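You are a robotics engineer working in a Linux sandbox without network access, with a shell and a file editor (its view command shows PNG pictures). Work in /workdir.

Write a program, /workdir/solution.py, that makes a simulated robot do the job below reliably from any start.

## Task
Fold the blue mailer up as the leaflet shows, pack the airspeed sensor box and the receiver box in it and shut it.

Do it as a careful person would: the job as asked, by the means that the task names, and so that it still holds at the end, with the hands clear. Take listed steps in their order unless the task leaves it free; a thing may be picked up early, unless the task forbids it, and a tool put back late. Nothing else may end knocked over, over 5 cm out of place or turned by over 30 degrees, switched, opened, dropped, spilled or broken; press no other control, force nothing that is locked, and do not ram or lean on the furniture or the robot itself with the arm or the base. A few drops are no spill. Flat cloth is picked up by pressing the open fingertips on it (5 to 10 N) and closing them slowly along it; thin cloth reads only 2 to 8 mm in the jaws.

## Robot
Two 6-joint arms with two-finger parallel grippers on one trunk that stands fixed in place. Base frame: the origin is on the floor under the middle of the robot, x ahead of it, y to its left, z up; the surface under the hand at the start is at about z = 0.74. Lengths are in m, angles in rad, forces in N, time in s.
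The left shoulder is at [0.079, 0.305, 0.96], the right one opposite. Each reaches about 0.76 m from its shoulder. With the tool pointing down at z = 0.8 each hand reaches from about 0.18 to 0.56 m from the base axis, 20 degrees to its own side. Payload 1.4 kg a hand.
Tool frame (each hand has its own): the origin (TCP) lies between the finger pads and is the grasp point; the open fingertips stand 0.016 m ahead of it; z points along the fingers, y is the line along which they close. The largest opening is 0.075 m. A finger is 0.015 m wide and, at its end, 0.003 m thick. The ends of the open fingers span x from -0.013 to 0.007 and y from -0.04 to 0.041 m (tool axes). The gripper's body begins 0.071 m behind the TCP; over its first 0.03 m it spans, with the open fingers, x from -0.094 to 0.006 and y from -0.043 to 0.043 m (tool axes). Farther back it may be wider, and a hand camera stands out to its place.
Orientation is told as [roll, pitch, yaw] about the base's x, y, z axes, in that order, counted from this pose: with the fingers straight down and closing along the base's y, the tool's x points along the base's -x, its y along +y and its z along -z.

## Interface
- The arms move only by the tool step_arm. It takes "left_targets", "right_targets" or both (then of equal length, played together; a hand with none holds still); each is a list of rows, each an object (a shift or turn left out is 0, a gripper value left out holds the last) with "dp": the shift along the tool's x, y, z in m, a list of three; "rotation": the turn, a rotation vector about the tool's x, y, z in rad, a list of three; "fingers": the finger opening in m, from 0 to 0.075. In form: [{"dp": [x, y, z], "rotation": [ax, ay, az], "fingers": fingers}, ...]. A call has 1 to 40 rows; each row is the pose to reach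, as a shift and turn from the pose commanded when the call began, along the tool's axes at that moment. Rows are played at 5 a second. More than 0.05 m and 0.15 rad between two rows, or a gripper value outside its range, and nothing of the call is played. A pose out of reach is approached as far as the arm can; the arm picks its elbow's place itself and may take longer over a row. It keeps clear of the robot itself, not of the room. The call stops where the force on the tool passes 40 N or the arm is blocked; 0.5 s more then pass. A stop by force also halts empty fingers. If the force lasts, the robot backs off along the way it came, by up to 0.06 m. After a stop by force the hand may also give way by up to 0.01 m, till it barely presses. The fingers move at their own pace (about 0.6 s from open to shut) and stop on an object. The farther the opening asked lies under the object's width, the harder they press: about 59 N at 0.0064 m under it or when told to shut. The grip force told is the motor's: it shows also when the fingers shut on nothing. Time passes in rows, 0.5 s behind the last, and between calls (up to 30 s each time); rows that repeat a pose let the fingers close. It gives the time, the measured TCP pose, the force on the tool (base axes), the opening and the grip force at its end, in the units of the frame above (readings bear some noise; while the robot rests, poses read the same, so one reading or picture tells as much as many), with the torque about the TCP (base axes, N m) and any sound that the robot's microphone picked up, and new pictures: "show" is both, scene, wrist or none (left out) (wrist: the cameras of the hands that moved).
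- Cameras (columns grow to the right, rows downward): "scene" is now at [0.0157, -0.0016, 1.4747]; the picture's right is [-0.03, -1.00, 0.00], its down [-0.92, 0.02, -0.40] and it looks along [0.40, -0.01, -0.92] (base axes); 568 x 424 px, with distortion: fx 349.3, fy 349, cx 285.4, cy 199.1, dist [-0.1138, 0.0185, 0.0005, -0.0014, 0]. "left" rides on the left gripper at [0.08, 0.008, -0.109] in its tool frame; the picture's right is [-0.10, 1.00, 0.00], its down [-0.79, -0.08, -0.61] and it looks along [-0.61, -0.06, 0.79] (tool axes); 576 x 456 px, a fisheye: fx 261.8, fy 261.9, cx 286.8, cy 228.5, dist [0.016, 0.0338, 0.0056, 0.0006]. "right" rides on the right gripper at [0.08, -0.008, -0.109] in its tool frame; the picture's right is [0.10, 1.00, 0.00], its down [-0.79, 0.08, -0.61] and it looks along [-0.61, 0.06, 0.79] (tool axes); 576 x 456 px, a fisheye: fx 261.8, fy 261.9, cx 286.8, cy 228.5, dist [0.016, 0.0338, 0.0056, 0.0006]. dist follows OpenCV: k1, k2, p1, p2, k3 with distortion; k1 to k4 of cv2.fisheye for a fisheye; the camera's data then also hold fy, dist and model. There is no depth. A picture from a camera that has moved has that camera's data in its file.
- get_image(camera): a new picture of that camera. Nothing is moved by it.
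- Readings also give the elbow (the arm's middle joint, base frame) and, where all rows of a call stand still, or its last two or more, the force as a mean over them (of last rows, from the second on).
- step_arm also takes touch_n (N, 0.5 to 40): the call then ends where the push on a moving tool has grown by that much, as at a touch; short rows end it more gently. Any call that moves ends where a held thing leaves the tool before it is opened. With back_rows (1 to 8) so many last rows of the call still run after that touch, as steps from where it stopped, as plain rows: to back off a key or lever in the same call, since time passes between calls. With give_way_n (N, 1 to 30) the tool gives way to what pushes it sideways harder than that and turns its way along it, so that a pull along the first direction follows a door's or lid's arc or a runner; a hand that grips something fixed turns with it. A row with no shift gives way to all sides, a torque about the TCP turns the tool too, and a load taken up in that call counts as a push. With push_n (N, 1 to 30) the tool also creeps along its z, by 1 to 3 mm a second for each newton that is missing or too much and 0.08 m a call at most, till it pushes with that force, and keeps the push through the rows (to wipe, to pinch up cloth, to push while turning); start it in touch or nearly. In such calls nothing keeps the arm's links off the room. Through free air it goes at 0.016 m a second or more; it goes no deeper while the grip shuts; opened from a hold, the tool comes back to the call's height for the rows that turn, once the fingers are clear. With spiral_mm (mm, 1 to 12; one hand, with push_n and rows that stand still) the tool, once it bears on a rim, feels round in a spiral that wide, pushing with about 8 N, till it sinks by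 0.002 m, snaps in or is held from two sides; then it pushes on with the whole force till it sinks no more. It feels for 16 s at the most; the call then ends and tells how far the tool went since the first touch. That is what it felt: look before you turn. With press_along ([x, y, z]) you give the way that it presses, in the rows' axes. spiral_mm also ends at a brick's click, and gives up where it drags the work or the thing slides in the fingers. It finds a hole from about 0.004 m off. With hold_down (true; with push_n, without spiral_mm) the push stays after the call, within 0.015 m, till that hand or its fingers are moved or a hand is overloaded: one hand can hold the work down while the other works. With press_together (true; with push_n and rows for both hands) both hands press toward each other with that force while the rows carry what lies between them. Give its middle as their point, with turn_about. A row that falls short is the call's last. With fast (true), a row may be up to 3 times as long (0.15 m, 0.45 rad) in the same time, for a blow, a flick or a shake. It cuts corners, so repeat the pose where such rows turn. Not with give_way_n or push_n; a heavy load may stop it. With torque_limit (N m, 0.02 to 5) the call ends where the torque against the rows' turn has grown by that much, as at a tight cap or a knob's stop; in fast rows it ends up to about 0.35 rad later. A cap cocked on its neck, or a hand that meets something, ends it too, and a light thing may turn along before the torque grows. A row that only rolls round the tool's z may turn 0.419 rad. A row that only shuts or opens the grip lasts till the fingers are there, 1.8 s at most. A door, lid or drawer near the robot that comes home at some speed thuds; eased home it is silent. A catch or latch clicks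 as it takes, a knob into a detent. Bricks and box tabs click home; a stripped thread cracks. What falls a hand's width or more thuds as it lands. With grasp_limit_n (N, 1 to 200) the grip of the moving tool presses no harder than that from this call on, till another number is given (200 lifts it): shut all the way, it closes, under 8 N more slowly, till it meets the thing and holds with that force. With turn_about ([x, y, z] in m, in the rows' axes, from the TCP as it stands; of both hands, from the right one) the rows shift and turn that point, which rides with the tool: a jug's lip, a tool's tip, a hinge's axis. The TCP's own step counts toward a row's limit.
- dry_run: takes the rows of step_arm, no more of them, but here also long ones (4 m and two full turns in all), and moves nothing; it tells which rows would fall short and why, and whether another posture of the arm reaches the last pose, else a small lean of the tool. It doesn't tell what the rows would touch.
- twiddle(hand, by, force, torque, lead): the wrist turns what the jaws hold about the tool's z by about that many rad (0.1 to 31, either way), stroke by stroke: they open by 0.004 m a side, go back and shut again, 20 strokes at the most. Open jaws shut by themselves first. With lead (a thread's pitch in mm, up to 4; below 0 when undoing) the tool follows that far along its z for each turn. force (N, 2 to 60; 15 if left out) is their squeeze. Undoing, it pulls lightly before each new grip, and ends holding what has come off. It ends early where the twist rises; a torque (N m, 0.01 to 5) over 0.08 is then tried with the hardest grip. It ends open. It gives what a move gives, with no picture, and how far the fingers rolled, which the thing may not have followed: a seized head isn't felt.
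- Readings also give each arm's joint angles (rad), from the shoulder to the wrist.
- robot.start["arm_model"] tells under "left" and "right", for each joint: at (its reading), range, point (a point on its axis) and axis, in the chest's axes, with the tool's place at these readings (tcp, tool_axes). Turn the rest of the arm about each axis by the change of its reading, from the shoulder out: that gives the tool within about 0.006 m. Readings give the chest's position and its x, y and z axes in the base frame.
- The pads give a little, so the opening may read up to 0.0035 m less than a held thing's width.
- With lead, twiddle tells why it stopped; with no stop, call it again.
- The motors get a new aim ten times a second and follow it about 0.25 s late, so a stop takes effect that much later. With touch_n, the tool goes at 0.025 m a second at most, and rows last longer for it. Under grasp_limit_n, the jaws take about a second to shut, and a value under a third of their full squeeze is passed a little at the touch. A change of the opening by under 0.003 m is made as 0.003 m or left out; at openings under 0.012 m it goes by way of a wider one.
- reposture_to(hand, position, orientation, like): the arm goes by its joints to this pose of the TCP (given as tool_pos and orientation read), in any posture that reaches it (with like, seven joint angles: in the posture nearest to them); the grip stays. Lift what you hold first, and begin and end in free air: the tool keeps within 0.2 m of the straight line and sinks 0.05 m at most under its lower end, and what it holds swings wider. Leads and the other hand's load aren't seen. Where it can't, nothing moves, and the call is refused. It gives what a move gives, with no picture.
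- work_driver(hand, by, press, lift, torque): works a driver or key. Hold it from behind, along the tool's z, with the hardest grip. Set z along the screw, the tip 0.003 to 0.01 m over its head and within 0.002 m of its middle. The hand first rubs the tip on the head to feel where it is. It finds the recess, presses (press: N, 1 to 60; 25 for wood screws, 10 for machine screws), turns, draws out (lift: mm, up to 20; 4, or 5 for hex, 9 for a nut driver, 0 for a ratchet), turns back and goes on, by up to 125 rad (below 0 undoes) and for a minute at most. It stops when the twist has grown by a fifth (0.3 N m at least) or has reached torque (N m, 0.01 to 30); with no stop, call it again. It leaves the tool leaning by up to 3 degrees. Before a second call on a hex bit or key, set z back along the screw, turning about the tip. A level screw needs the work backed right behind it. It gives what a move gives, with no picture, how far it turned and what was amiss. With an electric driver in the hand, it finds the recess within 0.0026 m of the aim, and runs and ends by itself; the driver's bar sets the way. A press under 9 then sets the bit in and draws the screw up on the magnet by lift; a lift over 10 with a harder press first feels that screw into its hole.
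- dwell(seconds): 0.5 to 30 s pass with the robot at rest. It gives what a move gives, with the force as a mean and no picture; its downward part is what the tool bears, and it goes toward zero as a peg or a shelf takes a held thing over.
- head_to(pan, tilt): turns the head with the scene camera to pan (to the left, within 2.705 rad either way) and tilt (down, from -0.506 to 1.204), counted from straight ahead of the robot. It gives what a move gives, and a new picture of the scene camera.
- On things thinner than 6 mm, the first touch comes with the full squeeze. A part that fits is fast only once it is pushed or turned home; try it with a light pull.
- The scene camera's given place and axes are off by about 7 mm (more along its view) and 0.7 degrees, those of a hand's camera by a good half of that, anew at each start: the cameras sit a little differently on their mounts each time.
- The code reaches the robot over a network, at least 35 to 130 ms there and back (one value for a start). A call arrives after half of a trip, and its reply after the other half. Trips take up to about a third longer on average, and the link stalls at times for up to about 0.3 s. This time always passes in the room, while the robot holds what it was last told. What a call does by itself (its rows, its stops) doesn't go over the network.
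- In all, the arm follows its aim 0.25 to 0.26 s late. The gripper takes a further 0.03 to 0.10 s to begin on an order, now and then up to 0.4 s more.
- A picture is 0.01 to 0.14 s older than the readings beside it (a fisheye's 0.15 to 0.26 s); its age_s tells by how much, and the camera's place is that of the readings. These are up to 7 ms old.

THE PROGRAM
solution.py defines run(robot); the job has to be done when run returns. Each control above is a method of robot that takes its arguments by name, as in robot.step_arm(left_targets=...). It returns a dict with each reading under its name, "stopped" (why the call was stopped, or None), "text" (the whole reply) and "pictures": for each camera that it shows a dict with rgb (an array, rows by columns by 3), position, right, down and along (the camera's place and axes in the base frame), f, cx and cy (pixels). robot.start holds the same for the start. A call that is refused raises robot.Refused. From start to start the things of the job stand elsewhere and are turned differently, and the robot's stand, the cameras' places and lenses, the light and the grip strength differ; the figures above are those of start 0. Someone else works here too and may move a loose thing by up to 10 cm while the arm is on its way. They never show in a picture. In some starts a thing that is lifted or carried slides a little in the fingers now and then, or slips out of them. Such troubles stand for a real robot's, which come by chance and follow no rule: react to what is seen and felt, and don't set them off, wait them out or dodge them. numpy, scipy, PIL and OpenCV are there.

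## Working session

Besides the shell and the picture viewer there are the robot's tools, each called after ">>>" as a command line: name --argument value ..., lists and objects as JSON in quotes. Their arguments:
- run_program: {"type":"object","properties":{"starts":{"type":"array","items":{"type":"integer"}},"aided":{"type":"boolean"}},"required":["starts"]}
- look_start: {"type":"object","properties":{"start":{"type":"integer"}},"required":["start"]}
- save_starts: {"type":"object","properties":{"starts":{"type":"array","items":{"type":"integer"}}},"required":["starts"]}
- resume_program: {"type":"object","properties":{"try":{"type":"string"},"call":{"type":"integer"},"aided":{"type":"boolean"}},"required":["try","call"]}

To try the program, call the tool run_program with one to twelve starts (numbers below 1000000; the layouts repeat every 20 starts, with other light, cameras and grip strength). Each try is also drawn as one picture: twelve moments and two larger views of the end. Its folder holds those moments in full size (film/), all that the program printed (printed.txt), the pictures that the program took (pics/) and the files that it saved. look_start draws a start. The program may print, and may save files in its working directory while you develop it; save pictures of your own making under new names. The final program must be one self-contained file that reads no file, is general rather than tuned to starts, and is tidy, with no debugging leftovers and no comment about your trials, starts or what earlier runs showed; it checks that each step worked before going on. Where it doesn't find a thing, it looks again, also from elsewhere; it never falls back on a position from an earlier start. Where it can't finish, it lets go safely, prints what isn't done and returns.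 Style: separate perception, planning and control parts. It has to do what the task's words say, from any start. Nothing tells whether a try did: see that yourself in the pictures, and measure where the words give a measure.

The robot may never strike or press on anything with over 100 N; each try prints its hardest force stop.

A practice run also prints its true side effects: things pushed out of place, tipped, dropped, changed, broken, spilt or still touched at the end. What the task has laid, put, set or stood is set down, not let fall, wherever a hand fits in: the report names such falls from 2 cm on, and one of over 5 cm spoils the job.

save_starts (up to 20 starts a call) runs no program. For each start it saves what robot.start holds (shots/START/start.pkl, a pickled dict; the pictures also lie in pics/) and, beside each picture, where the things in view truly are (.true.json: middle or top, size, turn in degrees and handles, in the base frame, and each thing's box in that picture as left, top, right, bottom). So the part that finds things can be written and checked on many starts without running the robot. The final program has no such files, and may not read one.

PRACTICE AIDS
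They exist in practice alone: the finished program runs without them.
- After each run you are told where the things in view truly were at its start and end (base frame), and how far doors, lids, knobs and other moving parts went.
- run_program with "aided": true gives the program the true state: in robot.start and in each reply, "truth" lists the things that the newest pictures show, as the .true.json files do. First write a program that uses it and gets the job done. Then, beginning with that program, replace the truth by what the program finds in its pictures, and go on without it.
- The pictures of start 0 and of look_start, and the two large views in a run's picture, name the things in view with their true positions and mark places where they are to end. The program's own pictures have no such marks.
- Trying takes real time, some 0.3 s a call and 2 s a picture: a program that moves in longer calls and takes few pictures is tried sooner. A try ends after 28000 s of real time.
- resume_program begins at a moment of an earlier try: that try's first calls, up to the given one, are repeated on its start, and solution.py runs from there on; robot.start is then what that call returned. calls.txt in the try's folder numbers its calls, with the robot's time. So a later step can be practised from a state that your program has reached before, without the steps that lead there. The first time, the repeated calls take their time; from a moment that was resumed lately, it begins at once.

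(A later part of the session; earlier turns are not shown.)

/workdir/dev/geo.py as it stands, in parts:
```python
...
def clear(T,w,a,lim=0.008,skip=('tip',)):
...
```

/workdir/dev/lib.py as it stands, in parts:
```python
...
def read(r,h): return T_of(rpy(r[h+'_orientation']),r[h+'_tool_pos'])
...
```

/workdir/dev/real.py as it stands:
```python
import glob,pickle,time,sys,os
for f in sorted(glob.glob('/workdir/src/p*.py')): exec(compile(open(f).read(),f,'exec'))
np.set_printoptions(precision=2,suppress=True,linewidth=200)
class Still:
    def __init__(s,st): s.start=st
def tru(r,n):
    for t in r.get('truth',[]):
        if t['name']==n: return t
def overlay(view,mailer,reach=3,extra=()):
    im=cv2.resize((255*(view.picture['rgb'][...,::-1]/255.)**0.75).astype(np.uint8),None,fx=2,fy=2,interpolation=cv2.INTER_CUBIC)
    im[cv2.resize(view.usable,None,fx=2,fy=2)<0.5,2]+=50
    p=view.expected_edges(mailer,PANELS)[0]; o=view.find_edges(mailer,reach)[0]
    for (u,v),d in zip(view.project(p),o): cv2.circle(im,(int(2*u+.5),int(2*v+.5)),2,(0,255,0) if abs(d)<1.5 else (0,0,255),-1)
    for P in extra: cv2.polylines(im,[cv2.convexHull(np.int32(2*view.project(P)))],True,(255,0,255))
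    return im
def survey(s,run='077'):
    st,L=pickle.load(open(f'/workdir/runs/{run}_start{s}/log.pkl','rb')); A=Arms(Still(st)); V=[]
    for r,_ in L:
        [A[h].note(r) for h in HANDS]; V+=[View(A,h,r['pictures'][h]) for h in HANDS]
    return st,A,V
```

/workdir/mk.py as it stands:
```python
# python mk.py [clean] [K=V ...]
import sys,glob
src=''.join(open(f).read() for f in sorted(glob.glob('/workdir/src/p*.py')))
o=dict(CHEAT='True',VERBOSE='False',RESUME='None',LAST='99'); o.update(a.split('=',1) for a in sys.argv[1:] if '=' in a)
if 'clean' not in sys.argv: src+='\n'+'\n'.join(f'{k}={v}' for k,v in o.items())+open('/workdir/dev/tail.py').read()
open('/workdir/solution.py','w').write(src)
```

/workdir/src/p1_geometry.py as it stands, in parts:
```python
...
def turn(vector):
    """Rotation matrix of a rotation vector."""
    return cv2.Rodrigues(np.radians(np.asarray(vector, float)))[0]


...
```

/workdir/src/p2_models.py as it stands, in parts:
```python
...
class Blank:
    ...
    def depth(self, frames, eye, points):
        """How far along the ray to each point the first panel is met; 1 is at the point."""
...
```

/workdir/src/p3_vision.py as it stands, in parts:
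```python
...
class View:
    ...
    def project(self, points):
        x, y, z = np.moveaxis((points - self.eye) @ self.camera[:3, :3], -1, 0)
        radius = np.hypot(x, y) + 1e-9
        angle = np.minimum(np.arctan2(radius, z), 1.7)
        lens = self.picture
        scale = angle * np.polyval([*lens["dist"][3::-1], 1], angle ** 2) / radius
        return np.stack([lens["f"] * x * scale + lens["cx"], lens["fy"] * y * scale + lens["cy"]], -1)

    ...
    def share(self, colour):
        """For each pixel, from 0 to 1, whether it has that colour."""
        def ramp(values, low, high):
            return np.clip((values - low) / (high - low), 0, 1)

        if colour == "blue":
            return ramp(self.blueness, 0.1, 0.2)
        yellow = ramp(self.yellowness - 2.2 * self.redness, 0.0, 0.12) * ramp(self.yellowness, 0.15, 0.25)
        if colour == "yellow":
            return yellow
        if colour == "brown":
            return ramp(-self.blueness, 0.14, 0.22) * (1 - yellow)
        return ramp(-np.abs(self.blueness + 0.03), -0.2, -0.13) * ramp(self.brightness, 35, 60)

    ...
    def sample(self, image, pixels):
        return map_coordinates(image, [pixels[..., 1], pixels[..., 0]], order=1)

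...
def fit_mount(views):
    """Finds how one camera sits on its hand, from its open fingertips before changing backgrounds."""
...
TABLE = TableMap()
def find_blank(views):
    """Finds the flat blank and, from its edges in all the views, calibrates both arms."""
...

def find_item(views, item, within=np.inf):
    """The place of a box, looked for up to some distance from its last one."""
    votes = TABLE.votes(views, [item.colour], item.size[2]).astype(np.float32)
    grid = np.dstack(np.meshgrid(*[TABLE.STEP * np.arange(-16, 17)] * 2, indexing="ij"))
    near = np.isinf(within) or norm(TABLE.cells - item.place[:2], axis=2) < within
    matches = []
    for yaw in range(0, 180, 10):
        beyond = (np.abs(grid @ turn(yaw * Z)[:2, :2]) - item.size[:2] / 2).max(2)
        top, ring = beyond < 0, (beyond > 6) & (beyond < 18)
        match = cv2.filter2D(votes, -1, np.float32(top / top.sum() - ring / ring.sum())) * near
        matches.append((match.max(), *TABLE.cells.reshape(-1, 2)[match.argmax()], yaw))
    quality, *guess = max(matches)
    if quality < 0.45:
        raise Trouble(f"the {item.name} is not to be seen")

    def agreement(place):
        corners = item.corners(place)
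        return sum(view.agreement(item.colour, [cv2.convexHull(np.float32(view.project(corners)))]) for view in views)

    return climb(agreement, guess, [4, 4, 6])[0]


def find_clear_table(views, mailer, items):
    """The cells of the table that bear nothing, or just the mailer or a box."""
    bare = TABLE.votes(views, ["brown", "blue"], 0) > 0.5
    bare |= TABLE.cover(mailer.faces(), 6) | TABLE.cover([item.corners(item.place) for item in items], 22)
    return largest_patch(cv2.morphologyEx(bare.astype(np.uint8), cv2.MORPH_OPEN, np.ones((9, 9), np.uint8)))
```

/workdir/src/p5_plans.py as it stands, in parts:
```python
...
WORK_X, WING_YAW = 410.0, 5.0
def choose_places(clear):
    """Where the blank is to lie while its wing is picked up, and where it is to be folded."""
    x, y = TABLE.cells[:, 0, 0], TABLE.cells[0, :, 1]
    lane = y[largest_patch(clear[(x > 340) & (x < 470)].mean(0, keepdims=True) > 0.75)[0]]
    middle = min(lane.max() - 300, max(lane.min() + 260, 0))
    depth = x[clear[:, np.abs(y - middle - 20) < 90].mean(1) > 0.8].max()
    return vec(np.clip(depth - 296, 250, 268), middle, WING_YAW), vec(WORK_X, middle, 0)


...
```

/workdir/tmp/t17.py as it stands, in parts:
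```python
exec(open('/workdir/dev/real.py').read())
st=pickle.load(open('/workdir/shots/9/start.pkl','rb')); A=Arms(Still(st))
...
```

```bash
cd /workdir && python - <<'E'
import re
p='src/p3_vision.py'; s=open(p).read()
old=s[s.index("    matches = []\n    for yaw in range(0, 180, 10):"):s.index("    quality, *guess = max(matches)")]
new='''    matches = []
    for yaw in range(0, 180, 10):
        local = grid @ turn(yaw * Z)[:2, :2]
        beyond = np.dstack([local, -local]) - np.tile(item.size[:2], 2) / 2
        outside = beyond.max(2)
        bands = [(beyond.argmax(2) == side) & (outside > 6) & (outside < 20) for side in range(4)]
        top, *sides = (cv2.filter2D(votes, -1, np.float32(area / area.sum())) for area in [outside < 0] + bands)
        match = (top - (np.mean(sides, 0) + np.max(sides, 0)) / 2) * near
        matches.append((match.max(), *TABLE.cells.reshape(-1, 2)[match.argmax()], yaw))
'''
s=s.replace(old,new); open(p,'w').write(s)
p='src/p5_plans.py'; s=open(p).read()
s=s.replace('''    depth = x[clear[:, np.abs(y - middle - 20) < 90].mean(1) > 0.8].max()
    return vec(np.clip(depth - 296, 250, 268), middle, WING_YAW), vec(WORK_X, middle, 0)''','''    depth = x[clear[:, np.abs(y - middle - 20) < 90].mean(1) > 0.8]
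    ahead = min(max(depth.min() + 40, 268), depth.max() - 296)
    return vec(np.clip(ahead, 250, 290), middle, WING_YAW), vec(WORK_X, middle, 0)''')
open(p,'w').write(s)
E
cat > tmp/t18.py <<'E'
exec(open('/workdir/dev/real.py').read())
import inspect
src=open('src/p3_vision.py').read(); f=src[src.index('def find_item'):src.index('def find_clear_table')].replace("    quality, *guess = max(matches)","    quality, *guess = max(matches); print('  q',round(float(quality),2),end=' ')")
exec(f)
for s in (0,2,7,11,12,14):
    st,A,V=survey(s)
    for h in HANDS: fit_mount([v for v in V if v.arm is A[h] and v.opening>70])
    m,_=find_blank(V); items=Job(Still(st)).items
    for it in items:
        it.place=find_item(V,it); t=tru(st,it.name); print(it.place,t and (t['centre'],t['yaw']),end=' ')
    it=items[0]; keep=it.place.copy()
    TC=TABLE.votes
    def hidden(v,c,h): r=TC(v,c,h); r[norm(TABLE.cells-keep[:2],axis=2)<70]=0; return r
    TABLE.votes=hidden
    try: print('second',find_item(V,it),end=' ')
    except Trouble: pass
    del TABLE.votes
    print(choose_places(find_clear_table(V,m,items))[0])
E
python tmp/t18.py
```

```text
  q 0.79 [495.   106.5   -2.25] ([0.493, 0.107, 0.749], -1.0)   q 0.8 [ 515.5 -366.    94.5] ([0.515, -0.366, 0.749], -86.0)   q 0.55 second [440.  268.5   0. ] [268. -68.   5.]
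  q 0.68 [509.   390.   154.75] ([0.509, 0.387, 0.749], 153.0)   q 0.8 [ 484.  -151.    65.5] ([0.483, -0.153, 0.749], 66.0)   q 0.43 [268.  36.   5.]
  q 0.59 [621. 272.  85.] ([0.621, 0.273, 0.749], 85.0)   q 0.67 [ 668.5 -115.   164. ] ([0.667, -0.115, 0.749], 167.0)   q 0.51 second [576.  420.5   6. ] [290.   0.   5.]
  q 0.81 [465.5  134.5   77.75] ([0.466, 0.136, 0.749], -101.0)   q 0.78 [ 517.5 -347.5  154. ] ([0.516, -0.346, 0.749], -24.0)   q 0.55 second [426.  266.5   3. ] [268. -64.   5.]
  q 0.71 [537.   45.   95.5] ([0.536, 0.044, 0.749], 97.0)   q 0.8 [ 483.5 -326.   176. ] ([0.479, -0.325, 0.749], -4.0)   q 0.48 second [288.  314.5 -16.5] [268. -20.   5.]
  q 0.77 [556.   280.   159.25] ([0.553, 0.279, 0.749], -20.0)   q 0.69 [566. -57.  78.] ([0.566, -0.058, 0.749], -102.0)   q 0.5 second [466.  424.5  19.5] [268.   0.   5.]
```

```bash
cd /workdir && cat > tmp/t19.py <<'E'
exec(open('/workdir/dev/real.py').read())
for s in (0,2,7,11,12,14):
    st,A,V=survey(s)
    for h in HANDS: fit_mount([v for v in V if v.arm is A[h] and v.opening>70])
    m,_=find_blank(V); t=tru(st,'airspeed sensor box'); u=tru(st,'trailing edge strip')
    g=np.array([(x,y,0) for x in range(-12,13,3) for y in range(-12,13,3)])
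    def col(c,z):
        o=[]
        for v in V:
            p=v.project(g+[c[0]*1000,c[1]*1000,z])
            if v.sample(v.usable,p).min()>.9 and norm(v.eye[:2]-1000*np.array(c[:2]))<350: o.append([np.median(v.sample(i,p)) for i in (v.blueness,v.yellowness,v.redness,v.brightness)])
        return np.median(o,0),np.std(o,0),len(o)
    print(s,'box',*col(t['centre'],19)); 
    if u: print('  strip',*col(u['centre'],24))
    print('  table',*col([m.place[0]/1000+.1,m.place[1]/1000+.24],0))
E
python tmp/t19.py
```

```text
0 box [ -0.02   0.02   0.   161.03] [ 0.    0.    0.   10.58] 8
  strip [ -0.1    0.08   0.03 151.57] [ 0.01  0.    0.   10.73] 5
  table [-0.28  0.16  0.12 75.26] [0.01 0.01 0.   5.75] 17
2 box [ -0.02   0.02  -0.   158.35] [0.   0.   0.   6.85] 3
  table [-0.28  0.17  0.12 71.  ] [0.01 0.01 0.   5.36] 3
7 box [ -0.02   0.02   0.01 154.34] [0.  0.  0.  3.2] 3
  strip [ -0.11   0.08   0.03 149.89] [0.   0.   0.   3.16] 3
  table [-0.31  0.18  0.13 71.03] [0.   0.   0.   6.78] 5
11 box [ -0.02   0.02  -0.   172.38] [ 0.    0.    0.   16.77] 10
  strip [ -0.1    0.08   0.02 182.58] [ 0.    0.    0.   13.74] 2
  table [-0.29  0.17  0.12 81.43] [0.02 0.01 0.01 8.22] 12
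12 box [ -0.05   0.03   0.02 186.84] [ 0.01  0.    0.01 11.4 ] 9
  strip [ -0.13   0.09   0.04 179.98] [0.   0.   0.   8.72] 4
  table [-0.33  0.19  0.14 94.11] [ 0.01  0.01  0.01 11.56] 9
14 box [ -0.05   0.04   0.01 187.6 ] [ 0.  0.  0. 10.] 4
  strip [ -0.13   0.1    0.04 167.11] [0. 0. 0. 0.] 1
  table [-0.32  0.19  0.14 86.74] [0.01 0.01 0.   8.82] 5
```

```bash
cd /workdir && python - <<'E'
p='src/p3_vision.py'; s=open(p).read()
s=s.replace('''        return ramp(-np.abs(self.blueness + 0.03), -0.2, -0.13) * ramp(self.brightness, 35, 60)''','''        table = np.median(np.r_[self.blueness[self.blueness < -0.2], -0.3])
        return ramp(-np.abs(self.blueness - table - 0.28), -0.085, -0.055) * ramp(self.brightness, 35, 60)''')
open(p,'w').write(s)
E
python tmp/t18.py
```

```text
  q 0.87 [496.5 107.    0. ] ([0.493, 0.107, 0.749], -1.0)   q 0.8 [ 515.5 -366.    94.5] ([0.515, -0.366, 0.749], -86.0)   q 0.46 second [661.  30.  92.] [268. -68.   5.]
  q 0.8 [512.   391.5  157.75] ([0.509, 0.387, 0.749], 153.0)   q 0.8 [ 484.  -151.    65.5] ([0.483, -0.153, 0.749], 66.0)   q 0.55 second [603.5 225.5  90. ] [268.  36.   5.]
  q 0.73 [624.5 272.   83. ] ([0.621, 0.273, 0.749], 85.0)   q 0.67 [ 668.5 -115.   164. ] ([0.667, -0.115, 0.749], 167.0)   q 0.39 [290.   0.   5.]
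  q 0.84 [466. 135.  77.] ([0.466, 0.136, 0.749], -101.0)   q 0.78 [ 517.5 -347.5  154. ] ([0.516, -0.346, 0.749], -24.0)   q 0.53 second [618.5   55.5   86.25] [268. -64.   5.]
  q 0.83 [540.  44. 100.] ([0.536, 0.044, 0.749], 97.0)   q 0.8 [ 483.5 -326.   176. ] ([0.479, -0.325, 0.749], -4.0)   q 0.51 second [655. 189.  90.] [268. -20.   5.]
  q 0.8 [556.   280.5  159.25] ([0.553, 0.279, 0.749], -20.0)   q 0.69 [566. -57.  78.] ([0.566, -0.058, 0.749], -102.0)   q 0.53 second [668.   196.    92.25] [268.   0.   5.]
```

```bash
cd /workdir && sed -i 's/if quality < 0.45:/if quality < 0.5:/' src/p3_vision.py && python mk.py && python -c "import solution"
```

```text
(no output)
```

>>> run_program --starts '[0,2,7,12]' --aided true

```text
start 0: the program ran to its end; ended at 288 s after 139 calls; force stops 1, the hardest at 40 N; side effects: spares is still touched; picture: runs/078_start0/film.png
truly, at the start (base frame, m): blue mailer middle [0.315, -0.169, 0.741], turned -75.0 degrees; airspeed sensor box middle [0.493, 0.107, 0.749], turned -1.0 degrees; blue mailer inside top [0.319, -0.168, 0.743], turned -75.0 degrees; receiver box middle [0.515, -0.366, 0.749], turned -86.0 degrees; spruce stringer middle [0.367, 0.372, 0.758], turned 0.0 degrees; carbon tube middle [0.367, 0.412, 0.759], turned 0.0 degrees; leading edge strip middle [0.367, 0.325, 0.765], turned 0.0 degrees; strip holder middle [0.367, 0.33, 0.75], turned -90.0 degrees; trailing edge strip middle [0.367, 0.262, 0.76], turned 0.0 degrees; battery pack middle [0.357, -0.515, 0.75], turned -86.0 degrees; clamp bar middle [0.337, -0.665, 0.746], turned -90.0 degrees; blue mailer right front ear middle [0.262, -0.303, 0.741], turned to -0.0 degrees (shut 90.0, open 0.0);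 blue mailer right inner wall middle [0.367, -0.356, 0.741], turned to 0.0 degrees (shut 90.0, open 0.0); blue mailer right wall top middle [0.358, -0.323, 0.741], turned to 0.0 degrees (shut 90.0, open 0.0); autopilot middle [0.462, -0.515, 0.748], turned -180.0 degrees; blue mailer right outer wall middle [0.348, -0.29, 0.741], turned to -0.0 degrees (shut 90.0, open 0.0)
truly, at the end (base frame, m): blue mailer middle [0.38, -0.078, 0.741], turned -82.0 degrees; airspeed sensor box middle [0.556, 0.098, 0.749], turned -1.0 degrees; blue mailer inside top [0.384, -0.077, 0.743], turned -82.0 degrees; receiver box middle [0.515, -0.367, 0.749], turned -86.0 degrees; blue mailer right back ear middle [0.47, -0.181, 0.765], turned to 0.1 degrees (shut 90.0, open 0.0); blue mailer front wall middle [0.321, -0.086, 0.772], turned to 83.2 degrees (shut 90.0, open 0.0); blue mailer left outer wall middle [0.363, 0.046, 0.742], turned to 0.0 degrees (shut 90.0, open 0.0); blue mailer back wall middle [0.456, -0.067, 0.766], turned to 51.6 degrees (shut 90.0, open 0.0); blue mailer left front ear middle [0.305, 0.028, 0.771], turned to -0.8 degrees (shut 90.0, open 0.0); blue mailer right inner wall middle [0.407, -0.27, 0.742], turned to 0.2 degrees (shut 90.0, open 0.0); blue mailer left back ear middle [0.439, 0.047, 0.765], turned to 0.0 degrees (shut 90.0, open 0.0); blue mailer right wall top middle [0.402, -0.236, 0.742], turned to -0.1 degrees (shut 90.0, open 0.0); blue mailer right outer wall middle [0.397, -0.201, 0.742], turned to 0.0 degrees (shut 90.0, open 0.0); blue mailer left wall top middle [0.359, 0.081, 0.742], turned to -0.0 degrees (shut 90.0, open 0.0); blue mailer right lid wing middle [0.498, -0.168, 0.846], turned to 0.1 degrees (shut 90.0, open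 0.0); blue mailer lid middle [0.484, -0.063, 0.845], turned to 29.4 degrees (shut 90.0, open 0.0)
truly, parts that move: blue mailer right front ear turns from 90 (shut) to 0 (open) degrees: -0 at the start, -10 to -0 on the way, -0.8 at the end; blue mailer right inner wall turns from 90 (shut) to 0 (open) degrees: 0 at the start, 0 to 1.2 on the way, 0.2 at the end; blue mailer right wall top turns from 90 (shut) to 0 (open) degrees: 0 at the start, -0.2 to 0.7 on the way, -0.1 at the end; blue mailer right outer wall turns from 90 (shut) to 0 (open) degrees: -0 at the start, -2.4 to 1.8 on the way, 0 at the end; blue mailer back wall turns from 90 (shut) to 0 (open) degrees: -0 at the start, -0 to 68.2 on the way, 51.6 at the end; blue mailer front wall turns from 90 (shut) to 0 (open) degrees: 0 at the start, 0 to 139.7 on the way, 83.2 at the end; blue mailer right back ear turns from 90 (shut) to 0 (open) degrees: 0 at the start, 0 to 0.1 on the way, 0.1 at the end; blue mailer left outer wall turns from 90 (shut) to 0 (open) degrees: -0 at the start, -0 to 1.4 on the way, 0 at the end
0 survey @0 t0
   [ 316.2 -168.3   15.2] [268. -68.   5.] [array([496., 106.,   3.]), array([ 515. , -366.5,   96. ])]
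1 arrange @30 t31
2 pry_wing @70 t98
  look 80 [270.8 -71.9   7.5] lW=12 
3 raise_back_wall @81 t118
4 tilt_floor @93 t140
  look 96 [399.9 -69.2   1.1] lW=13 L=20 B=53 
  look 98 [398.  -66.6   1.1]   PLACE-ERR[-4.8  2.9 -0.4]
  look 106 [385.2 -72.3   5.3] L=17 B=55  PLACE-ERR[-5.2 -4.5 -0.4]
5 fold_back_wall @106 t163
  look 108 [385.2 -72.6   5.3]   PLACE-ERR[-10.   -3.4  -0.1]
  look 119 [377.2 -72.6   7.7] lW=5 B=52 
6 fold_front_wall @119 t218
  look 121 [376.2 -73.    7.3]   PLACE-ERR[-6.  -1.3  0.8]
  look 133 [377.9 -76.3   7.7] B=52 F=82 
7 fold_ears right @133 t276
  !! 139 ['stops so far: 1, the hardest at 40 N', 'stopped in row 3 (right hand): the force on the tool passed its limit at 40 N (the readings are from after the']
FAILED 139 Trouble('stopped in row 3 (right hand): the force on the tool passed its limit at 40 N (the readings are from after the stop); the commanded pose is now the measured one')

start 2: the program ran to its end; ended at 252 s after 117 calls; force stops 0; side effects: spares is still touched; picture: runs/078_start2/film.png
truly, at the start (base frame, m): blue mailer middle [0.246, 0.1, 0.741], turned -67.0 degrees; airspeed sensor box middle [0.509, 0.387, 0.749], turned 153.0 degrees; blue mailer inside top [0.249, 0.102, 0.743], turned -67.0 degrees; receiver box middle [0.483, -0.153, 0.749], turned 66.0 degrees; clamp bar middle [0.287, -0.465, 0.746], turned -90.0 degrees; satellite antenna middle [0.502, -0.315, 0.773], turned -90.0 degrees; autopilot middle [0.412, -0.315, 0.748], turned -180.0 degrees; battery pack middle [0.307, -0.315, 0.75], turned -86.0 degrees; antenna holder middle [0.502, -0.315, 0.75], turned -90.0 degrees; blue mailer left back ear middle [0.28, 0.24, 0.741], turned to 0.0 degrees (shut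 90.0, open 0.0); blue mailer left lid wing middle [0.365, 0.265, 0.741], turned to 0.0 degrees (shut 90.0, open 0.0); peg strip middle [0.287, -0.615, 0.749], turned -90.0 degrees; blue mailer back wall middle [0.327, 0.134, 0.741], turned to -0.0 degrees (shut 90.0, open 0.0); blue mailer lid middle [0.406, 0.168, 0.741], turned to -0.0 degrees (shut 90.0, open 0.0); blue mailer left outer wall middle [0.197, 0.215, 0.741], turned to -0.0 degrees (shut 90.0, open 0.0); blue mailer left wall top middle [0.183, 0.247, 0.741], turned to 0.0 degrees (shut 90.0, open 0.0)
truly, at the end (base frame, m): blue mailer middle [0.416, 0.029, 0.741], turned -75.0 degrees; airspeed sensor box middle [0.509, 0.387, 0.749], turned 153.0 degrees; blue mailer inside top [0.419, 0.03, 0.743], turned -75.0 degrees; receiver box middle [0.549, -0.143, 0.749], turned 11.0 degrees; blue mailer back wall middle [0.475, 0.045, 0.773], turned to 81.5 degrees (shut 90.0, open 0.0); blue mailer left outer wall middle [0.383, 0.15, 0.742], turned to 0.1 degrees (shut 90.0, open 0.0); blue mailer left back ear middle [0.445, 0.156, 0.771], turned to -1.4 degrees (shut 90.0, open 0.0); blue mailer front wall middle [0.343, 0.01, 0.766], turned to 52.3 degrees (shut 90.0, open 0.0); blue mailer left front ear middle [0.314, 0.121, 0.765], turned to 0.1 degrees (shut 90.0, open 0.0); blue mailer left wall top middle [0.374, 0.184, 0.742], turned to -0.0 degrees (shut 90.0, open 0.0); blue mailer lid middle [0.486, 0.048, 0.858], turned to 1.1 degrees (shut 90.0, open 0.0); blue mailer left lid wing middle [0.459, 0.15, 0.859], turned to -0.8 degrees (shut 90.0, open 0.0); blue mailer right front ear middle [0.373, -0.101, 0.765], turned to 0.1 degrees (shut 90.0, open 0.0); blue mailer left inner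 wall middle [0.366, 0.217, 0.742], turned to -0.0 degrees (shut 90.0, open 0.0); blue mailer right back ear middle [0.505, -0.066, 0.771], turned to -1.0 degrees (shut 90.0, open 0.0); blue mailer right outer wall middle [0.448, -0.092, 0.742], turned to 0.0 degrees (shut 90.0, open 0.0)
truly, parts that move: blue mailer left back ear turns from 90 (shut) to 0 (open) degrees: 0 at the start, -13.5 to 0.1 on the way, -1.4 at the end; blue mailer left lid wing turns from 90 (shut) to 0 (open) degrees: 0 at the start, -7.2 to 31.4 on the way, -0.8 at the end; blue mailer back wall turns from 90 (shut) to 0 (open) degrees: -0 at the start, -0 to 83.8 on the way, 81.5 at the end; blue mailer lid turns from 90 (shut) to 0 (open) degrees: -0 at the start, -3.4 to 12 on the way, 1.1 at the end; blue mailer left outer wall turns from 90 (shut) to 0 (open) degrees: -0 at the start, -0 to 2.2 on the way, 0.1 at the end; blue mailer left wall top turns from 90 (shut) to 0 (open) degrees: 0 at the start, 0 to 0 on the way, -0 at the end; blue mailer right inner wall turns from 90 (shut) to 0 (open) degrees: 0 at the start, 0 to 3.5 on the way, 0.2 at the end; blue mailer right wall top turns from 90 (shut) to 0 (open) degrees: 0 at the start, -0.2 to 2.3 on the way, -0.1 at the end
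0 survey @0 t0
   [245.6  99.5  23.2] [268.  36.   5.] [array([512.5, 392.5, 154. ]), array([ 484. , -151.5,   66.2])]
1 arrange @30 t29
2 pry_wing @50 t70
  look 60 [271.7  34.8   5.5] lW=11 
3 raise_back_wall @61 t88
4 tilt_floor @73 t110
  look 76 [413.2  33.5   5. ] lW=10 L=12 B=60  PLACE-ERR[-4.6  1.7 -0.1]
  look 78 [412.3  32.1   5. ]   PLACE-ERR[-5.5  0.3 -0. ]
  look 86 [401.6  30.8   7.1] L=10 B=63 
5 fold_back_wall @86 t132
  look 88 [405.3  32.    7.1]   PLACE-ERR[-6.9 -1.5  0.2]
  look 99 [402.3  34.    8.6] lW=-1 B=84 
6 fold_front_wall @99 t187
  look 113 [411.6  30.1  15.5] F=52 B=82  ERR F=42
7 fold_ears right @113 t245
FAILED 117 Trouble("a place is out of the right arm's reach")

start 7: the program ran to its end; ended at 43 s after 37 calls; force stops 1, the hardest at 44 N; side effects: spares is still touched; spares right side is still touched; picture: runs/078_start7/film.png
truly, at the start (base frame, m): blue mailer middle [0.422, 0.048, 0.741], turned -83.0 degrees; airspeed sensor box middle [0.621, 0.273, 0.749], turned 85.0 degrees; blue mailer inside top [0.426, 0.048, 0.743], turned -83.0 degrees; receiver box middle [0.667, -0.115, 0.749], turned 167.0 degrees; blue mailer right front ear middle [0.349, -0.077, 0.741], turned to -0.0 degrees (shut 90.0, open 0.0); blue mailer right wall top middle [0.441, -0.111, 0.741], turned to 0.0 degrees (shut 90.0, open 0.0); blue mailer right outer wall middle [0.436, -0.076, 0.741], turned to -0.0 degrees (shut 90.0, open 0.0); blue mailer right inner wall middle [0.445, -0.145, 0.741], turned to 0.0 degrees (shut 90.0, open 0.0); blue mailer front wall middle [0.335, 0.037, 0.741], turned to 0.0 degrees (shut 90.0, open 0.0); leading edge strip middle [0.467, 0.475, 0.765], turned 0.0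 degrees; spruce stringer middle [0.467, 0.522, 0.758], turned 0.0 degrees; trailing edge strip middle [0.467, 0.412, 0.76], turned 0.0 degrees; strip holder middle [0.467, 0.48, 0.75], turned -90.0 degrees; carbon tube middle [0.467, 0.562, 0.759], turned 0.0 degrees; blue mailer right back ear middle [0.521, -0.056, 0.741], turned to 0.0 degrees (shut 90.0, open 0.0); blue mailer back wall middle [0.509, 0.058, 0.741], turned to -0.0 degrees (shut 90.0, open 0.0)
truly, at the end (base frame, m): blue mailer middle [0.303, 0.003, 0.742], turned -87.0 degrees; airspeed sensor box middle [0.621, 0.273, 0.749], turned 85.0 degrees; blue mailer inside top [0.307, 0.003, 0.743], turned -87.0 degrees; receiver box middle [0.667, -0.115, 0.749], turned 167.0 degrees; blue mailer right outer wall middle [0.31, -0.122, 0.742], turned to 0.0 degrees (shut 90.0, open 0.0); blue mailer right back ear middle [0.396, -0.107, 0.742], turned to 0.3 degrees (shut 90.0, open 0.0); blue mailer left back ear middle [0.382, 0.122, 0.742], turned to 0.1 degrees (shut 90.0, open 0.0); blue mailer right wall top middle [0.312, -0.157, 0.742], turned to -0.0 degrees (shut 90.0, open 0.0); blue mailer left outer wall middle [0.295, 0.127, 0.742], turned to 0.0 degrees (shut 90.0, open 0.0); blue mailer back wall middle [0.391, 0.008, 0.742], turned to -0.0 degrees (shut 90.0, open 0.0); blue mailer left wall top middle [0.293, 0.162, 0.742], turned to -0.0 degrees (shut 90.0, open 0.0); blue mailer right inner wall middle [0.314, -0.191, 0.742], turned to 0.0 degrees (shut 90.0, open 0.0); blue mailer right front ear middle [0.223, -0.117, 0.742], turned to 0.1 degrees (shut 90.0, open 0.0); blue mailer left lid wing middle [0.471, 0.118, 0.742], turned to 0.1 degrees (shut 90.0, open 0.0); blue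 mailer left inner wall middle [0.291, 0.196, 0.742], turned to 0.0 degrees (shut 90.0, open 0.0); blue mailer right lid wing middle [0.483, -0.092, 0.742], turned to 0.1 degrees (shut 90.0, open 0.0)
truly, parts that move: blue mailer right front ear turns from 90 (shut) to 0 (open) degrees: -0 at the start, -0 to 0.1 on the way, 0.1 at the end; blue mailer right wall top turns from 90 (shut) to 0 (open) degrees: 0 at the start, 0 to 0 on the way, -0 at the end; blue mailer right outer wall turns from 90 (shut) to 0 (open) degrees: -0 at the start, -0 to -0 on the way, 0 at the end; blue mailer right inner wall turns from 90 (shut) to 0 (open) degrees: 0 at the start, 0 to 0 on the way, 0 at the end; blue mailer front wall turns from 90 (shut) to 0 (open) degrees: 0 at the start, 0 to 0 on the way, 0 at the end; blue mailer right back ear turns from 90 (shut) to 0 (open) degrees: 0 at the start, 0 to 0.3 on the way, 0.3 at the end; blue mailer back wall turns from 90 (shut) to 0 (open) degrees: -0 at the start, -0 to -0 on the way, -0 at the end; blue mailer left front ear turns from 90 (shut) to 0 (open) degrees: -0 at the start, -0 to -0 on the way, 0 at the end
0 survey @0 t0
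   [421.4  47.3   6.8] [290.   0.   5.] [array([624., 271.,  83.]), array([ 668.5, -113.5,  168.5])]
1 arrange @30 t30
  !! 33 ["left hand out of reach, approached as far as the arm can: row 10 (row 10: the arm would meet the robot's body;"]
  !! 37 ['stops so far: 1, the hardest at 44 N', 'stopped in row 3 (right hand): the force on the tool passed its limit at 44 N (the readings are from after the']
FAILED 37 Trouble('stopped in row 3 (right hand): the force on the tool passed its limit at 44 N (the readings are from after the stop); the commanded pose is now the measured one')

start 12: the program ran to its end; ended at 59 s after 46 calls; force stops 1, the hardest at 45 N; side effects: spares is still touched; picture: runs/078_start12/film.png
truly, at the start (base frame, m): blue mailer middle [0.314, -0.046, 0.741], turned -128.0 degrees; airspeed sensor box middle [0.536, 0.044, 0.749], turned 97.0 degrees; blue mailer inside top [0.317, -0.048, 0.743], turned -128.0 degrees; receiver box middle [0.479, -0.325, 0.749], turned -4.0 degrees; leading edge strip middle [0.367, 0.375, 0.765], turned 0.0 degrees; spruce stringer middle [0.367, 0.422, 0.758], turned 0.0 degrees; carbon tube middle [0.367, 0.462, 0.759], turned 0.0 degrees; strip holder middle [0.367, 0.38, 0.75], turned -90.0 degrees; trailing edge strip middle [0.367, 0.312, 0.76], turned 0.0 degrees; blue mailer right back ear middle [0.313, -0.19, 0.741], turned to 0.0 degrees (shut 90.0, open 0.0); blue mailer right lid wing middle [0.389, -0.236, 0.741], turned to 0.0 degrees (shut 90.0, open 0.0); blue mailer right wall top middle [0.217, -0.172, 0.741], turned to 0.0 degrees (shut 90.0, open 0.0); blue mailer right outer wall middle [0.238, -0.145, 0.741], turned to -0.0 degrees (shut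 90.0, open 0.0); blue mailer right inner wall middle [0.196, -0.199, 0.741], turned to 0.0 degrees (shut 90.0, open 0.0); blue mailer back wall middle [0.384, -0.099, 0.741], turned to -0.0 degrees (shut 90.0, open 0.0); blue mailer lid middle [0.452, -0.152, 0.741], turned to -0.0 degrees (shut 90.0, open 0.0)
truly, at the end (base frame, m): blue mailer middle [0.274, 0.012, 0.742], turned -106.0 degrees; airspeed sensor box middle [0.58, 0.131, 0.749], turned 91.0 degrees; blue mailer inside top [0.278, 0.011, 0.743], turned -106.0 degrees; receiver box middle [0.479, -0.325, 0.749], turned -4.0 degrees; blue mailer left outer wall middle [0.309, 0.132, 0.742], turned to 0.0 degrees (shut 90.0, open 0.0); blue mailer back wall middle [0.359, -0.012, 0.741], turned to -0.0 degrees (shut 90.0, open 0.0); blue mailer right back ear middle [0.326, -0.122, 0.742], turned to 0.1 degrees (shut 90.0, open 0.0); blue mailer left wall top middle [0.319, 0.166, 0.742], turned to -0.0 degrees (shut 90.0, open 0.0); blue mailer left back ear middle [0.39, 0.099, 0.742], turned to 0.2 degrees (shut 90.0, open 0.0); blue mailer right lid wing middle [0.413, -0.138, 0.742], turned to 0.1 degrees (shut 90.0, open 0.0); blue mailer lid middle [0.442, -0.036, 0.742], turned to 0.0 degrees (shut 90.0, open 0.0); blue mailer left inner wall middle [0.329, 0.199, 0.742], turned to -0.0 degrees (shut 90.0, open 0.0); blue mailer left front ear middle [0.223, 0.147, 0.742], turned to 0.0 degrees (shut 90.0, open 0.0); blue mailer right outer wall middle [0.239, -0.108, 0.742], turned to 0.0 degrees (shut 90.0, open 0.0); blue mailer front wall middle [0.19, 0.037, 0.742], turned to 0.0 degrees (shut 90.0, open 0.0); blue mailer right wall top middle [0.23, -0.141, 0.742], turned to 0.0 degrees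 (shut 90.0, open 0.0)
truly, parts that move: blue mailer right back ear turns from 90 (shut) to 0 (open) degrees: 0 at the start, 0 to 0.1 on the way, 0.1 at the end; blue mailer right lid wing turns from 90 (shut) to 0 (open) degrees: 0 at the start, 0 to 0.1 on the way, 0.1 at the end; blue mailer right wall top turns from 90 (shut) to 0 (open) degrees: 0 at the start, 0 to 0 on the way, 0 at the end; blue mailer right outer wall turns from 90 (shut) to 0 (open) degrees: -0 at the start, -0 to -0 on the way, 0 at the end; blue mailer right inner wall turns from 90 (shut) to 0 (open) degrees: 0 at the start, 0 to 0 on the way, -0 at the end; blue mailer back wall turns from 90 (shut) to 0 (open) degrees: -0 at the start, -0 to -0 on the way, -0 at the end; blue mailer lid turns from 90 (shut) to 0 (open) degrees: -0 at the start, -0 to -0 on the way, 0 at the end; blue mailer left front ear turns from 90 (shut) to 0 (open) degrees: -0 at the start, -0 to -0 on the way, 0 at the end
0 survey @0 t0
   [315.9 -45.3 -37.3] [268. -20.   5.] [array([539.5,  42.5, 100. ]), array([ 483. , -326. ,  174.5])]
1 arrange @30 t28
  !! 42 ["left hand out of reach, approached as far as the arm can: row 13 (row 13: the arm would meet the robot's body;"]
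  !! 46 ['stops so far: 1, the hardest at 45 N', 'stopped in row 3 (left hand): the force on the tool passed its limit at 45 N (the readings are from after the ']
FAILED 46 Trouble('stopped in row 3 (left hand): the force on the tool passed its limit at 45 N (the readings are from after the stop); the commanded pose is now the measured one')
```

```bash
cd /workdir && cat > dev/tr.py <<'E'
# python dev/tr.py 078_start0 [from] [to]
import pickle,sys,numpy as np,glob
np.set_printoptions(precision=0,suppress=True,linewidth=220,formatter={'float':lambda x:f'{x:.0f}'})
D=pickle.load(open(glob.glob(f'/workdir/runs/{sys.argv[1]}')[0]+'/dev.pkl','rb')); a=int(sys.argv[2]) if len(sys.argv)>2 else 0; b=int(sys.argv[3]) if len(sys.argv)>3 else 9999
def ab(n): return {'front':'F','back':'B','lid':'L','tuck':'T'}.get(n) or n[0]+{'outer':'O','top':'P','inner':'I','back ear':'BE','front ear':'FE','wing':'W'}[n.split(' ',1)[1]]
K={};P=None;st=''
for t in D['trace']:
    ch={k:v for k,v in t['ang'].items() if abs(v-K.get(k,0))>=1}; K.update(ch); mv=t['place'] is not None and (P is None or np.abs(t['place']-P).max()>.8)
    if mv: P=t['place']
    if a<=t['n']<=b:
        if t['step']!=st: st=t['step']; print('--',st)
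        print(t['n'],f"t{t['time']:.0f}",' '.join(f"{h[0]}{v[0]} m{v[1]}"+(f" f{v[2]}" if np.abs(v[2]).max()>.5 else '')+f" w{v[3]:.0f}" for h,v in t['hands'].items()),'|',f'({P[0]:.0f} {P[1]:.0f} {P[2]:.1f})' if mv else '',f"tilt{t['tilt']:.0f}" if t['tilt'] else '',' '.join(f'{ab(k)}={v:.0f}' for k,v in ch.items()))
E
python dev/tr.py 078_start0 28; python dev/tr.py 078_start2 28
```

```text
-- survey
28 t31 l[300 230 170] m[3 1 1] w75 r[300 -230 170] m[-1 1 -0] w75 |   F=0
-- arrange
31 t36 l[493 106 75] m[0 -1 1] w75 | (316 -168 15.2)  
33 t39 l[495 108 3] m[1 -0 7] w67 |   
34 t42 l[495 108 3] m[1 0 7] w47 |   
35 t44 l[549 132 27] m[-3 2 -2] w47 |   
36 t45 l[549 132 3] m[-1 2 7] f[0 0 -1] w47 |   
37 t46 l[549 132 3] m[1 -2 8] w68 |   
38 t48 l[549 132 103] m[-0 0 1] w68 |   
39 t52 l[292 -18 140] m[-1 0 1] w74 |   
40 t54 l[388 -71 53] m[-1 1 -1] w0 r[428 -216 53] m[3 -0 -1] w0 |   
41 t56 l[388 -71 3] m[-1 2 9] f[0 0 -6] w0 r[428 -216 3] m[-1 -2 1] f[0 0 -6] w0 |   
42 t60 l[342 49 73] m[-1 -2 -1] w0 r[345 -101 73] m[0 -1 -0] w0 | (271 -75 13.1)  
45 t62 l[346 21 53] m[-1 -1 -1] w0 r[380 -125 53] m[0 1 1] w0 |   
46 t64 l[346 21 3] m[-2 1 7] f[0 0 -6] w0 r[380 -125 3] m[-2 -1 2] f[0 0 -6] w0 |   
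47 t67 l[360 12 73] m[-0 -1 1] w0 r[364 -138 73] m[-0 -2 -0] w0 | (270 -76 7.8)  
50 t68 l[353 12 53] m[-1 -0 1] w0 r[374 -136 53] m[0 -1 -1] w0 |   
51 t71 l[353 12 3] m[-1 1 7] f[0 0 -6] w0 r[374 -136 3] m[-2 -1 2] f[0 0 -6] w0 |   
52 t74 l[357 16 73] m[-1 -2 1] w0 r[367 -134 73] m[0 0 1] w0 |   
55 t76 l[353 13 53] m[0 2 0] w0 r[374 -136 53] m[3 2 1] w0 |   
56 t78 l[353 13 3] m[-0 1 7] f[0 0 -6] w0 r[374 -136 3] m[-1 -1 2] f[0 0 -6] w0 |   
57 t81 l[357 16 73] m[1 -2 2] w0 r[367 -134 73] m[-1 -1 -1] w0 |   
60 t82 l[353 12 53] m[-1 -1 0] w0 r[373 -136 53] m[1 0 -1] w0 |   
61 t85 l[353 12 3] m[-1 -0 7] f[0 0 -6] w0 r[373 -136 3] m[-2 -1 2] f[0 0 -6] w0 |   
62 t88 l[357 16 73] m[-1 -1 1] w0 r[368 -134 73] m[-1 -2 -0] w0 |   
65 t89 l[354 13 53] m[-1 -1 0] w0 r[373 -136 53] m[-0 -1 0] w0 |   
66 t91 l[354 13 3] m[-1 1 7] f[0 0 -6] w0 r[373 -136 3] m[-1 -1 2] f[0 0 -6] w0 |   
67 t95 l[357 16 73] m[-1 -0 1] w0 r[368 -134 73] m[-0 -0 1] w0 | (269 -75 7.5)  
70 t98 l[299 81 140] m[1 -1 -1] w75 r[342 -246 140] m[-2 1 -2] w75 |   B=1 F=-1
-- pry_wing
71 t101 r[444 -101 63] m[4 -0 0] w0 |   B=-0
73 t102 r[444 -100 28] m[2 -0 -1] w0 |   
74 t105 r[444 -100 3] m[-3 -1 0] f[0 0 -18] w0 | (270 -75 7.5)  
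75 t109 l[435 98 30] m[-0 0 0] w75 |   
77 t111 l[438 85 0] m[-3 -5 8] f[1 -8 -4] w75 |   
78 t114 l[436 101 66] m[1 1 1] w75 |   lW=12
81 t118 r[444 -100 63] m[1 -1 1] w0 |   
-- raise_back_wall
82 t120 r[277 -121 63] m[-1 -1 -1] w0 |   F=0
84 t121 r[275 -124 28] m[-1 -0 0] w0 |   
85 t124 r[275 -124 3] m[-6 1 2] f[0 0 -14] w0 |   
86 t127 l[437 95 50] m[1 1 1] w24 |   
88 t128 l[438 93 8] m[5 0 8] w24 |   
89 t130 l[441 69 2] m[12 6 12] f[0 0 -1] w24 |   lW=18
90 t131 l[443 54 14] m[6 4 7] w24 |   lW=26 B=2
91 t134 l[443 53 16] m[5 -0 8] w2 |   lW=31 B=4 L=-2
92 t137 l[329 33 62] m[10 1 4] w2 | (269 -74 8.5)  lW=15 B=63 L=14
93 t140 r[275 -124 83] m[-2 -1 1] w0 | (265 -76 8.6)  
-- tilt_floor
94 t143 l[499 32 60] m[-1 0 4] f[1 0 0] w2 | (403 -70 1.5) tilt1 lW=13 F=1 L=20 B=53
95 t145 r[326 -113 63] m[1 -0 -0] w0 |  tilt1 
97 t147 r[317 -116 63] m[-0 -2 -1] w0 |  tilt1 
99 t148 r[315 -113 28] m[0 -2 -1] w0 |  tilt1 
100 t151 r[315 -113 3] m[-4 -0 3] f[0 0 -14] w0 |  tilt1 
101 t154 l[352 33 174] m[13 1 5] w2 | (367 -65 4.5) tilt69 lW=5 F=69 rO=1 L=1 B=34
102 t156 l[438 34 127] m[12 4 6] w2 | (396 -63 4.3) tilt33 lW=10 F=32 L=10 B=45
103 t158 r[315 -113 73] m[-2 -1 -1] w0 | (395 -64 4.5) tilt32 lO=1
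104 t160 l[469 35 62] m[1 -1 7] w2 | (386 -72 5.1) tilt2 L=17 B=55
105 t163 r[331 -233 140] m[-1 -1 -1] w75 |  tilt2 
-- fold_back_wall
107 t166 r[402 -257 103] m[1 -2 -0] w0 |  tilt3 
109 t167 r[402 -257 28] m[1 -2 -0] w0 |  tilt3 
110 t170 r[402 -257 3] m[-0 -1 -2] f[0 0 -14] w0 | (383 -72 5.7) tilt1 rI=1 rO=-1 B=57
111 t173 l[382 28 39] m[19 5 22] f[0 0 -10] w2 | (376 -73 7.8) tilt1 lW=-4 rO=-2 L=54
113 t207 l[428 32 64] m[13 0 7] w2 |   rI=0 rO=0 L=29 B=68
114 t208 l[428 32 64] m[9 0 5] w50 |   lW=4 B=58
115 t213 l[387 128 130] m[-1 0 1] w50 |   B=52
116 t215 r[402 -257 108] m[-1 -0 0] w0 |   
117 t218 l[305 85 140] m[-0 0 1] w74 r[335 -243 140] m[-2 1 -0] w75 |   
-- fold_front_wall
120 t222 l[388 -16 103] m[1 -1 2] w0 |   L=30
122 t223 l[387 -16 28] m[-0 -1 -0] w0 |   
123 t226 l[387 -16 3] m[-4 5 1] f[0 0 -22] w0 | (379 -76 7.3)  
124 t230 r[259 -128 16] m[-1 -2 -0] w0 |   
125 t233 r[363 -117 34] m[-8 -3 -5] f[6 1 -8] w0 |   F=139 lO=0 rFE=-8 lFE=-8
127 t266 r[306 -124 47] m[-1 -2 -2] w0 | (380 -76 7.7)  F=83 rFE=-1 lFE=-1
128 t267 r[306 -124 107] m[-2 -2 0] w0 |   
129 t270 r[342 -246 140] m[1 -1 1] w75 |   
130 t274 l[387 -16 108] m[0 -2 0] w0 |   
131 t276 l[300 82 140] m[-1 -0 -0] w75 |   F=82
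-- fold_ears right
134 t280 l[377 -34 103] m[-1 1 1] w0 |   F=83
136 t281 l[381 -35 28] m[0 -1 0] w0 |   
137 t284 l[381 -35 3] m[-5 6 3] f[0 0 -22] w0 |   
138 t287 r[474 -242 40] m[21 -4 -15] w0 | (380 -77 7.6)  
-- survey
28 t29 l[300 230 170] m[2 -1 -1] w75 r[300 -230 170] m[1 0 -0] w75 |   
-- arrange
31 t34 l[303 206 53] m[2 -0 0] w0 r[362 68 53] m[1 2 -1] w0 |   
32 t36 l[303 206 3] m[-0 1 4] f[0 0 -6] w0 r[362 68 3] m[-1 0 7] f[0 0 -6] w0 |   
33 t41 l[375 82 73] m[0 1 1] w0 r[369 -68 73] m[-1 1 1] w0 | (273 22 5.9)  
36 t42 l[360 107 53] m[-1 1 0] w0 r[376 -42 53] m[-0 0 1] w0 |   
37 t44 l[360 107 3] m[-2 2 5] f[0 0 -6] w0 r[376 -42 3] m[-2 -1 5] f[0 0 -6] w0 |   
38 t48 l[355 124 73] m[1 -0 2] w0 r[366 -26 73] m[2 -0 1] w0 | (271 32 5.4)  
41 t51 l[304 190 140] m[-1 -0 -1] w75 r[336 -138 140] m[1 -2 -1] w75 |   B=-1 F=1
42 t53 r[483 -154 75] m[3 -0 1] w75 |   
44 t56 r[484 -155 3] m[1 -0 3] w62 |   
45 t58 r[484 -155 3] m[2 0 3] w41 |   
46 t62 r[517 -152 27] m[-1 -0 -0] w41 |   
47 t64 r[517 -152 3] m[-1 0 4] f[0 0 -1] w41 |   
48 t65 r[517 -152 3] m[2 -1 4] w62 |   
49 t66 r[517 -152 103] m[0 -1 -0] w62 |   B=-0
50 t70 r[336 -138 140] m[-1 -0 -1] w73 |   B=-1
-- pry_wing
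51 t72 r[445 -0 63] m[1 -0 -0] w0 |   B=-0
53 t73 r[446 1 28] m[-2 -0 -0] w0 |   
54 t76 r[446 1 3] m[-3 -1 4] f[0 0 -18] w0 | (272 32 5.6)  
55 t80 l[443 199 30] m[-2 1 1] w75 |   
57 t82 l[444 186 0] m[-0 -5 6] f[1 -8 -4] w75 |   
58 t85 l[442 202 64] m[1 2 -0] w75 |   lW=11
61 t88 r[446 1 63] m[2 1 1] w0 |   
-- raise_back_wall
62 t91 r[277 -15 63] m[1 -0 -3] w0 |   F=-0
64 t92 r[276 -16 28] m[-0 0 -2] w0 |   
65 t94 r[276 -16 3] m[-1 1 7] f[0 0 -14] w0 | (274 35 5.6)  
66 t97 l[444 199 50] m[1 0 1] w24 |   
68 t98 l[446 197 8] m[0 2 0] w24 |   
69 t100 l[448 173 2] m[2 13 6] f[0 0 -1] w24 |   
70 t102 l[450 158 14] m[-0 4 -2] w24 |   lW=21 B=1
71 t104 l[450 157 16] m[1 -0 2] w2 |   lW=31 B=0 L=1
72 t108 l[335 141 62] m[4 2 -2] w2 | (272 37 7.1)  lW=14 B=68 L=8
73 t110 r[276 -16 83] m[1 1 -1] w0 | (271 36 7.0)  
-- tilt_floor
74 t114 l[499 136 60] m[-1 1 2] f[1 0 0] w2 | (418 32 5.1) tilt2 lW=10 F=2 L=12 B=60
75 t115 r[326 -9 63] m[-0 -1 -2] w0 |  tilt2 
77 t117 r[333 -19 63] m[0 0 -2] w0 |  tilt2 
79 t118 r[333 -20 28] m[0 0 -1] w0 |  tilt2 
80 t120 r[333 -20 3] m[-3 -2 6] f[0 0 -14] w0 |  tilt2 
81 t123 l[360 128 174] m[7 1 -3] w2 | (378 31 6.8) tilt73 lW=6 F=73 rO=1 L=-3 B=33
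82 t125 l[445 135 127] m[6 2 3] w2 | (408 34 6.6) tilt35 lW=10 F=35 L=4 B=48
83 t127 r[333 -20 73] m[1 0 0] w0 |  tilt35 lO=1
84 t129 l[476 138 62] m[2 2 2] w2 | (406 32 7.0) tilt2 lW=13 L=10 B=63
85 t132 r[357 -138 140] m[0 -0 -0] w75 |  tilt2 
-- fold_back_wall
87 t135 r[424 -153 103] m[-1 -0 0] w0 |  tilt2 
89 t136 r[428 -152 28] m[1 0 1] w0 |  tilt2 
90 t139 r[428 -152 3] m[0 -1 2] f[0 0 -14] w0 | (404 32 7.6)  rI=2 rP=1 rO=-3 B=65 F=39
91 t143 l[399 132 39] m[-12 -5 -2] f[0 0 -10] w2 | (399 32 9.1) tilt2 rI=4 lW=-7 rP=2 rO=-8 rBE=-4 lO=2 lBE=-5 L=4
93 t176 l[444 138 64] m[-4 -5 5] w2 | (400 32 8.4) tilt1 rI=0 lW=-5 rP=-0 rO=1 rBE=-1 lBE=-1 L=2 lO=1
94 t178 l[444 138 64] m[-1 -1 2] w50 |   lW=-1 B=84 F=36
95 t182 l[400 233 130] m[-0 1 0] w50 |   
96 t184 r[428 -152 108] m[-1 0 -0] w0 |   
97 t187 l[315 187 140] m[0 1 -0] w75 r[356 -140 140] m[-2 -0 0] w75 |   F=34
-- fold_front_wall
100 t190 l[412 91 103] m[0 -0 -0] w0 |   
102 t192 l[413 89 28] m[0 -1 -1] w0 |   
103 t195 l[413 89 3] m[-7 2 -1] f[0 0 -22] w0 | (402 32 8.2)  
104 t199 r[287 -25 18] m[-1 0 -1] w0 |   
105 t202 r[390 -13 34] m[-19 -16 -22] f[6 1 -8] w0 | (415 30 15.0)  F=91 B=82
107 t234 r[333 -21 47] m[-2 -1 0] w0 |   F=54
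108 t236 r[333 -21 107] m[-1 -1 1] w0 |   F=52
109 t239 r[357 -142 140] m[1 -0 -0] w75 |   
110 t242 l[413 89 108] m[-0 -1 -1] w0 |   
111 t245 l[310 185 140] m[-2 2 0] w75 |   
-- fold_ears right
114 t248 l[405 72 103] m[2 -1 0] w0 |   
116 t249 l[411 71 28] m[0 0 1] w0 |   
117 t252 l[411 71 3] m[-7 3 1] f[0 0 -22] w0 | (416 29 15.0)  
```

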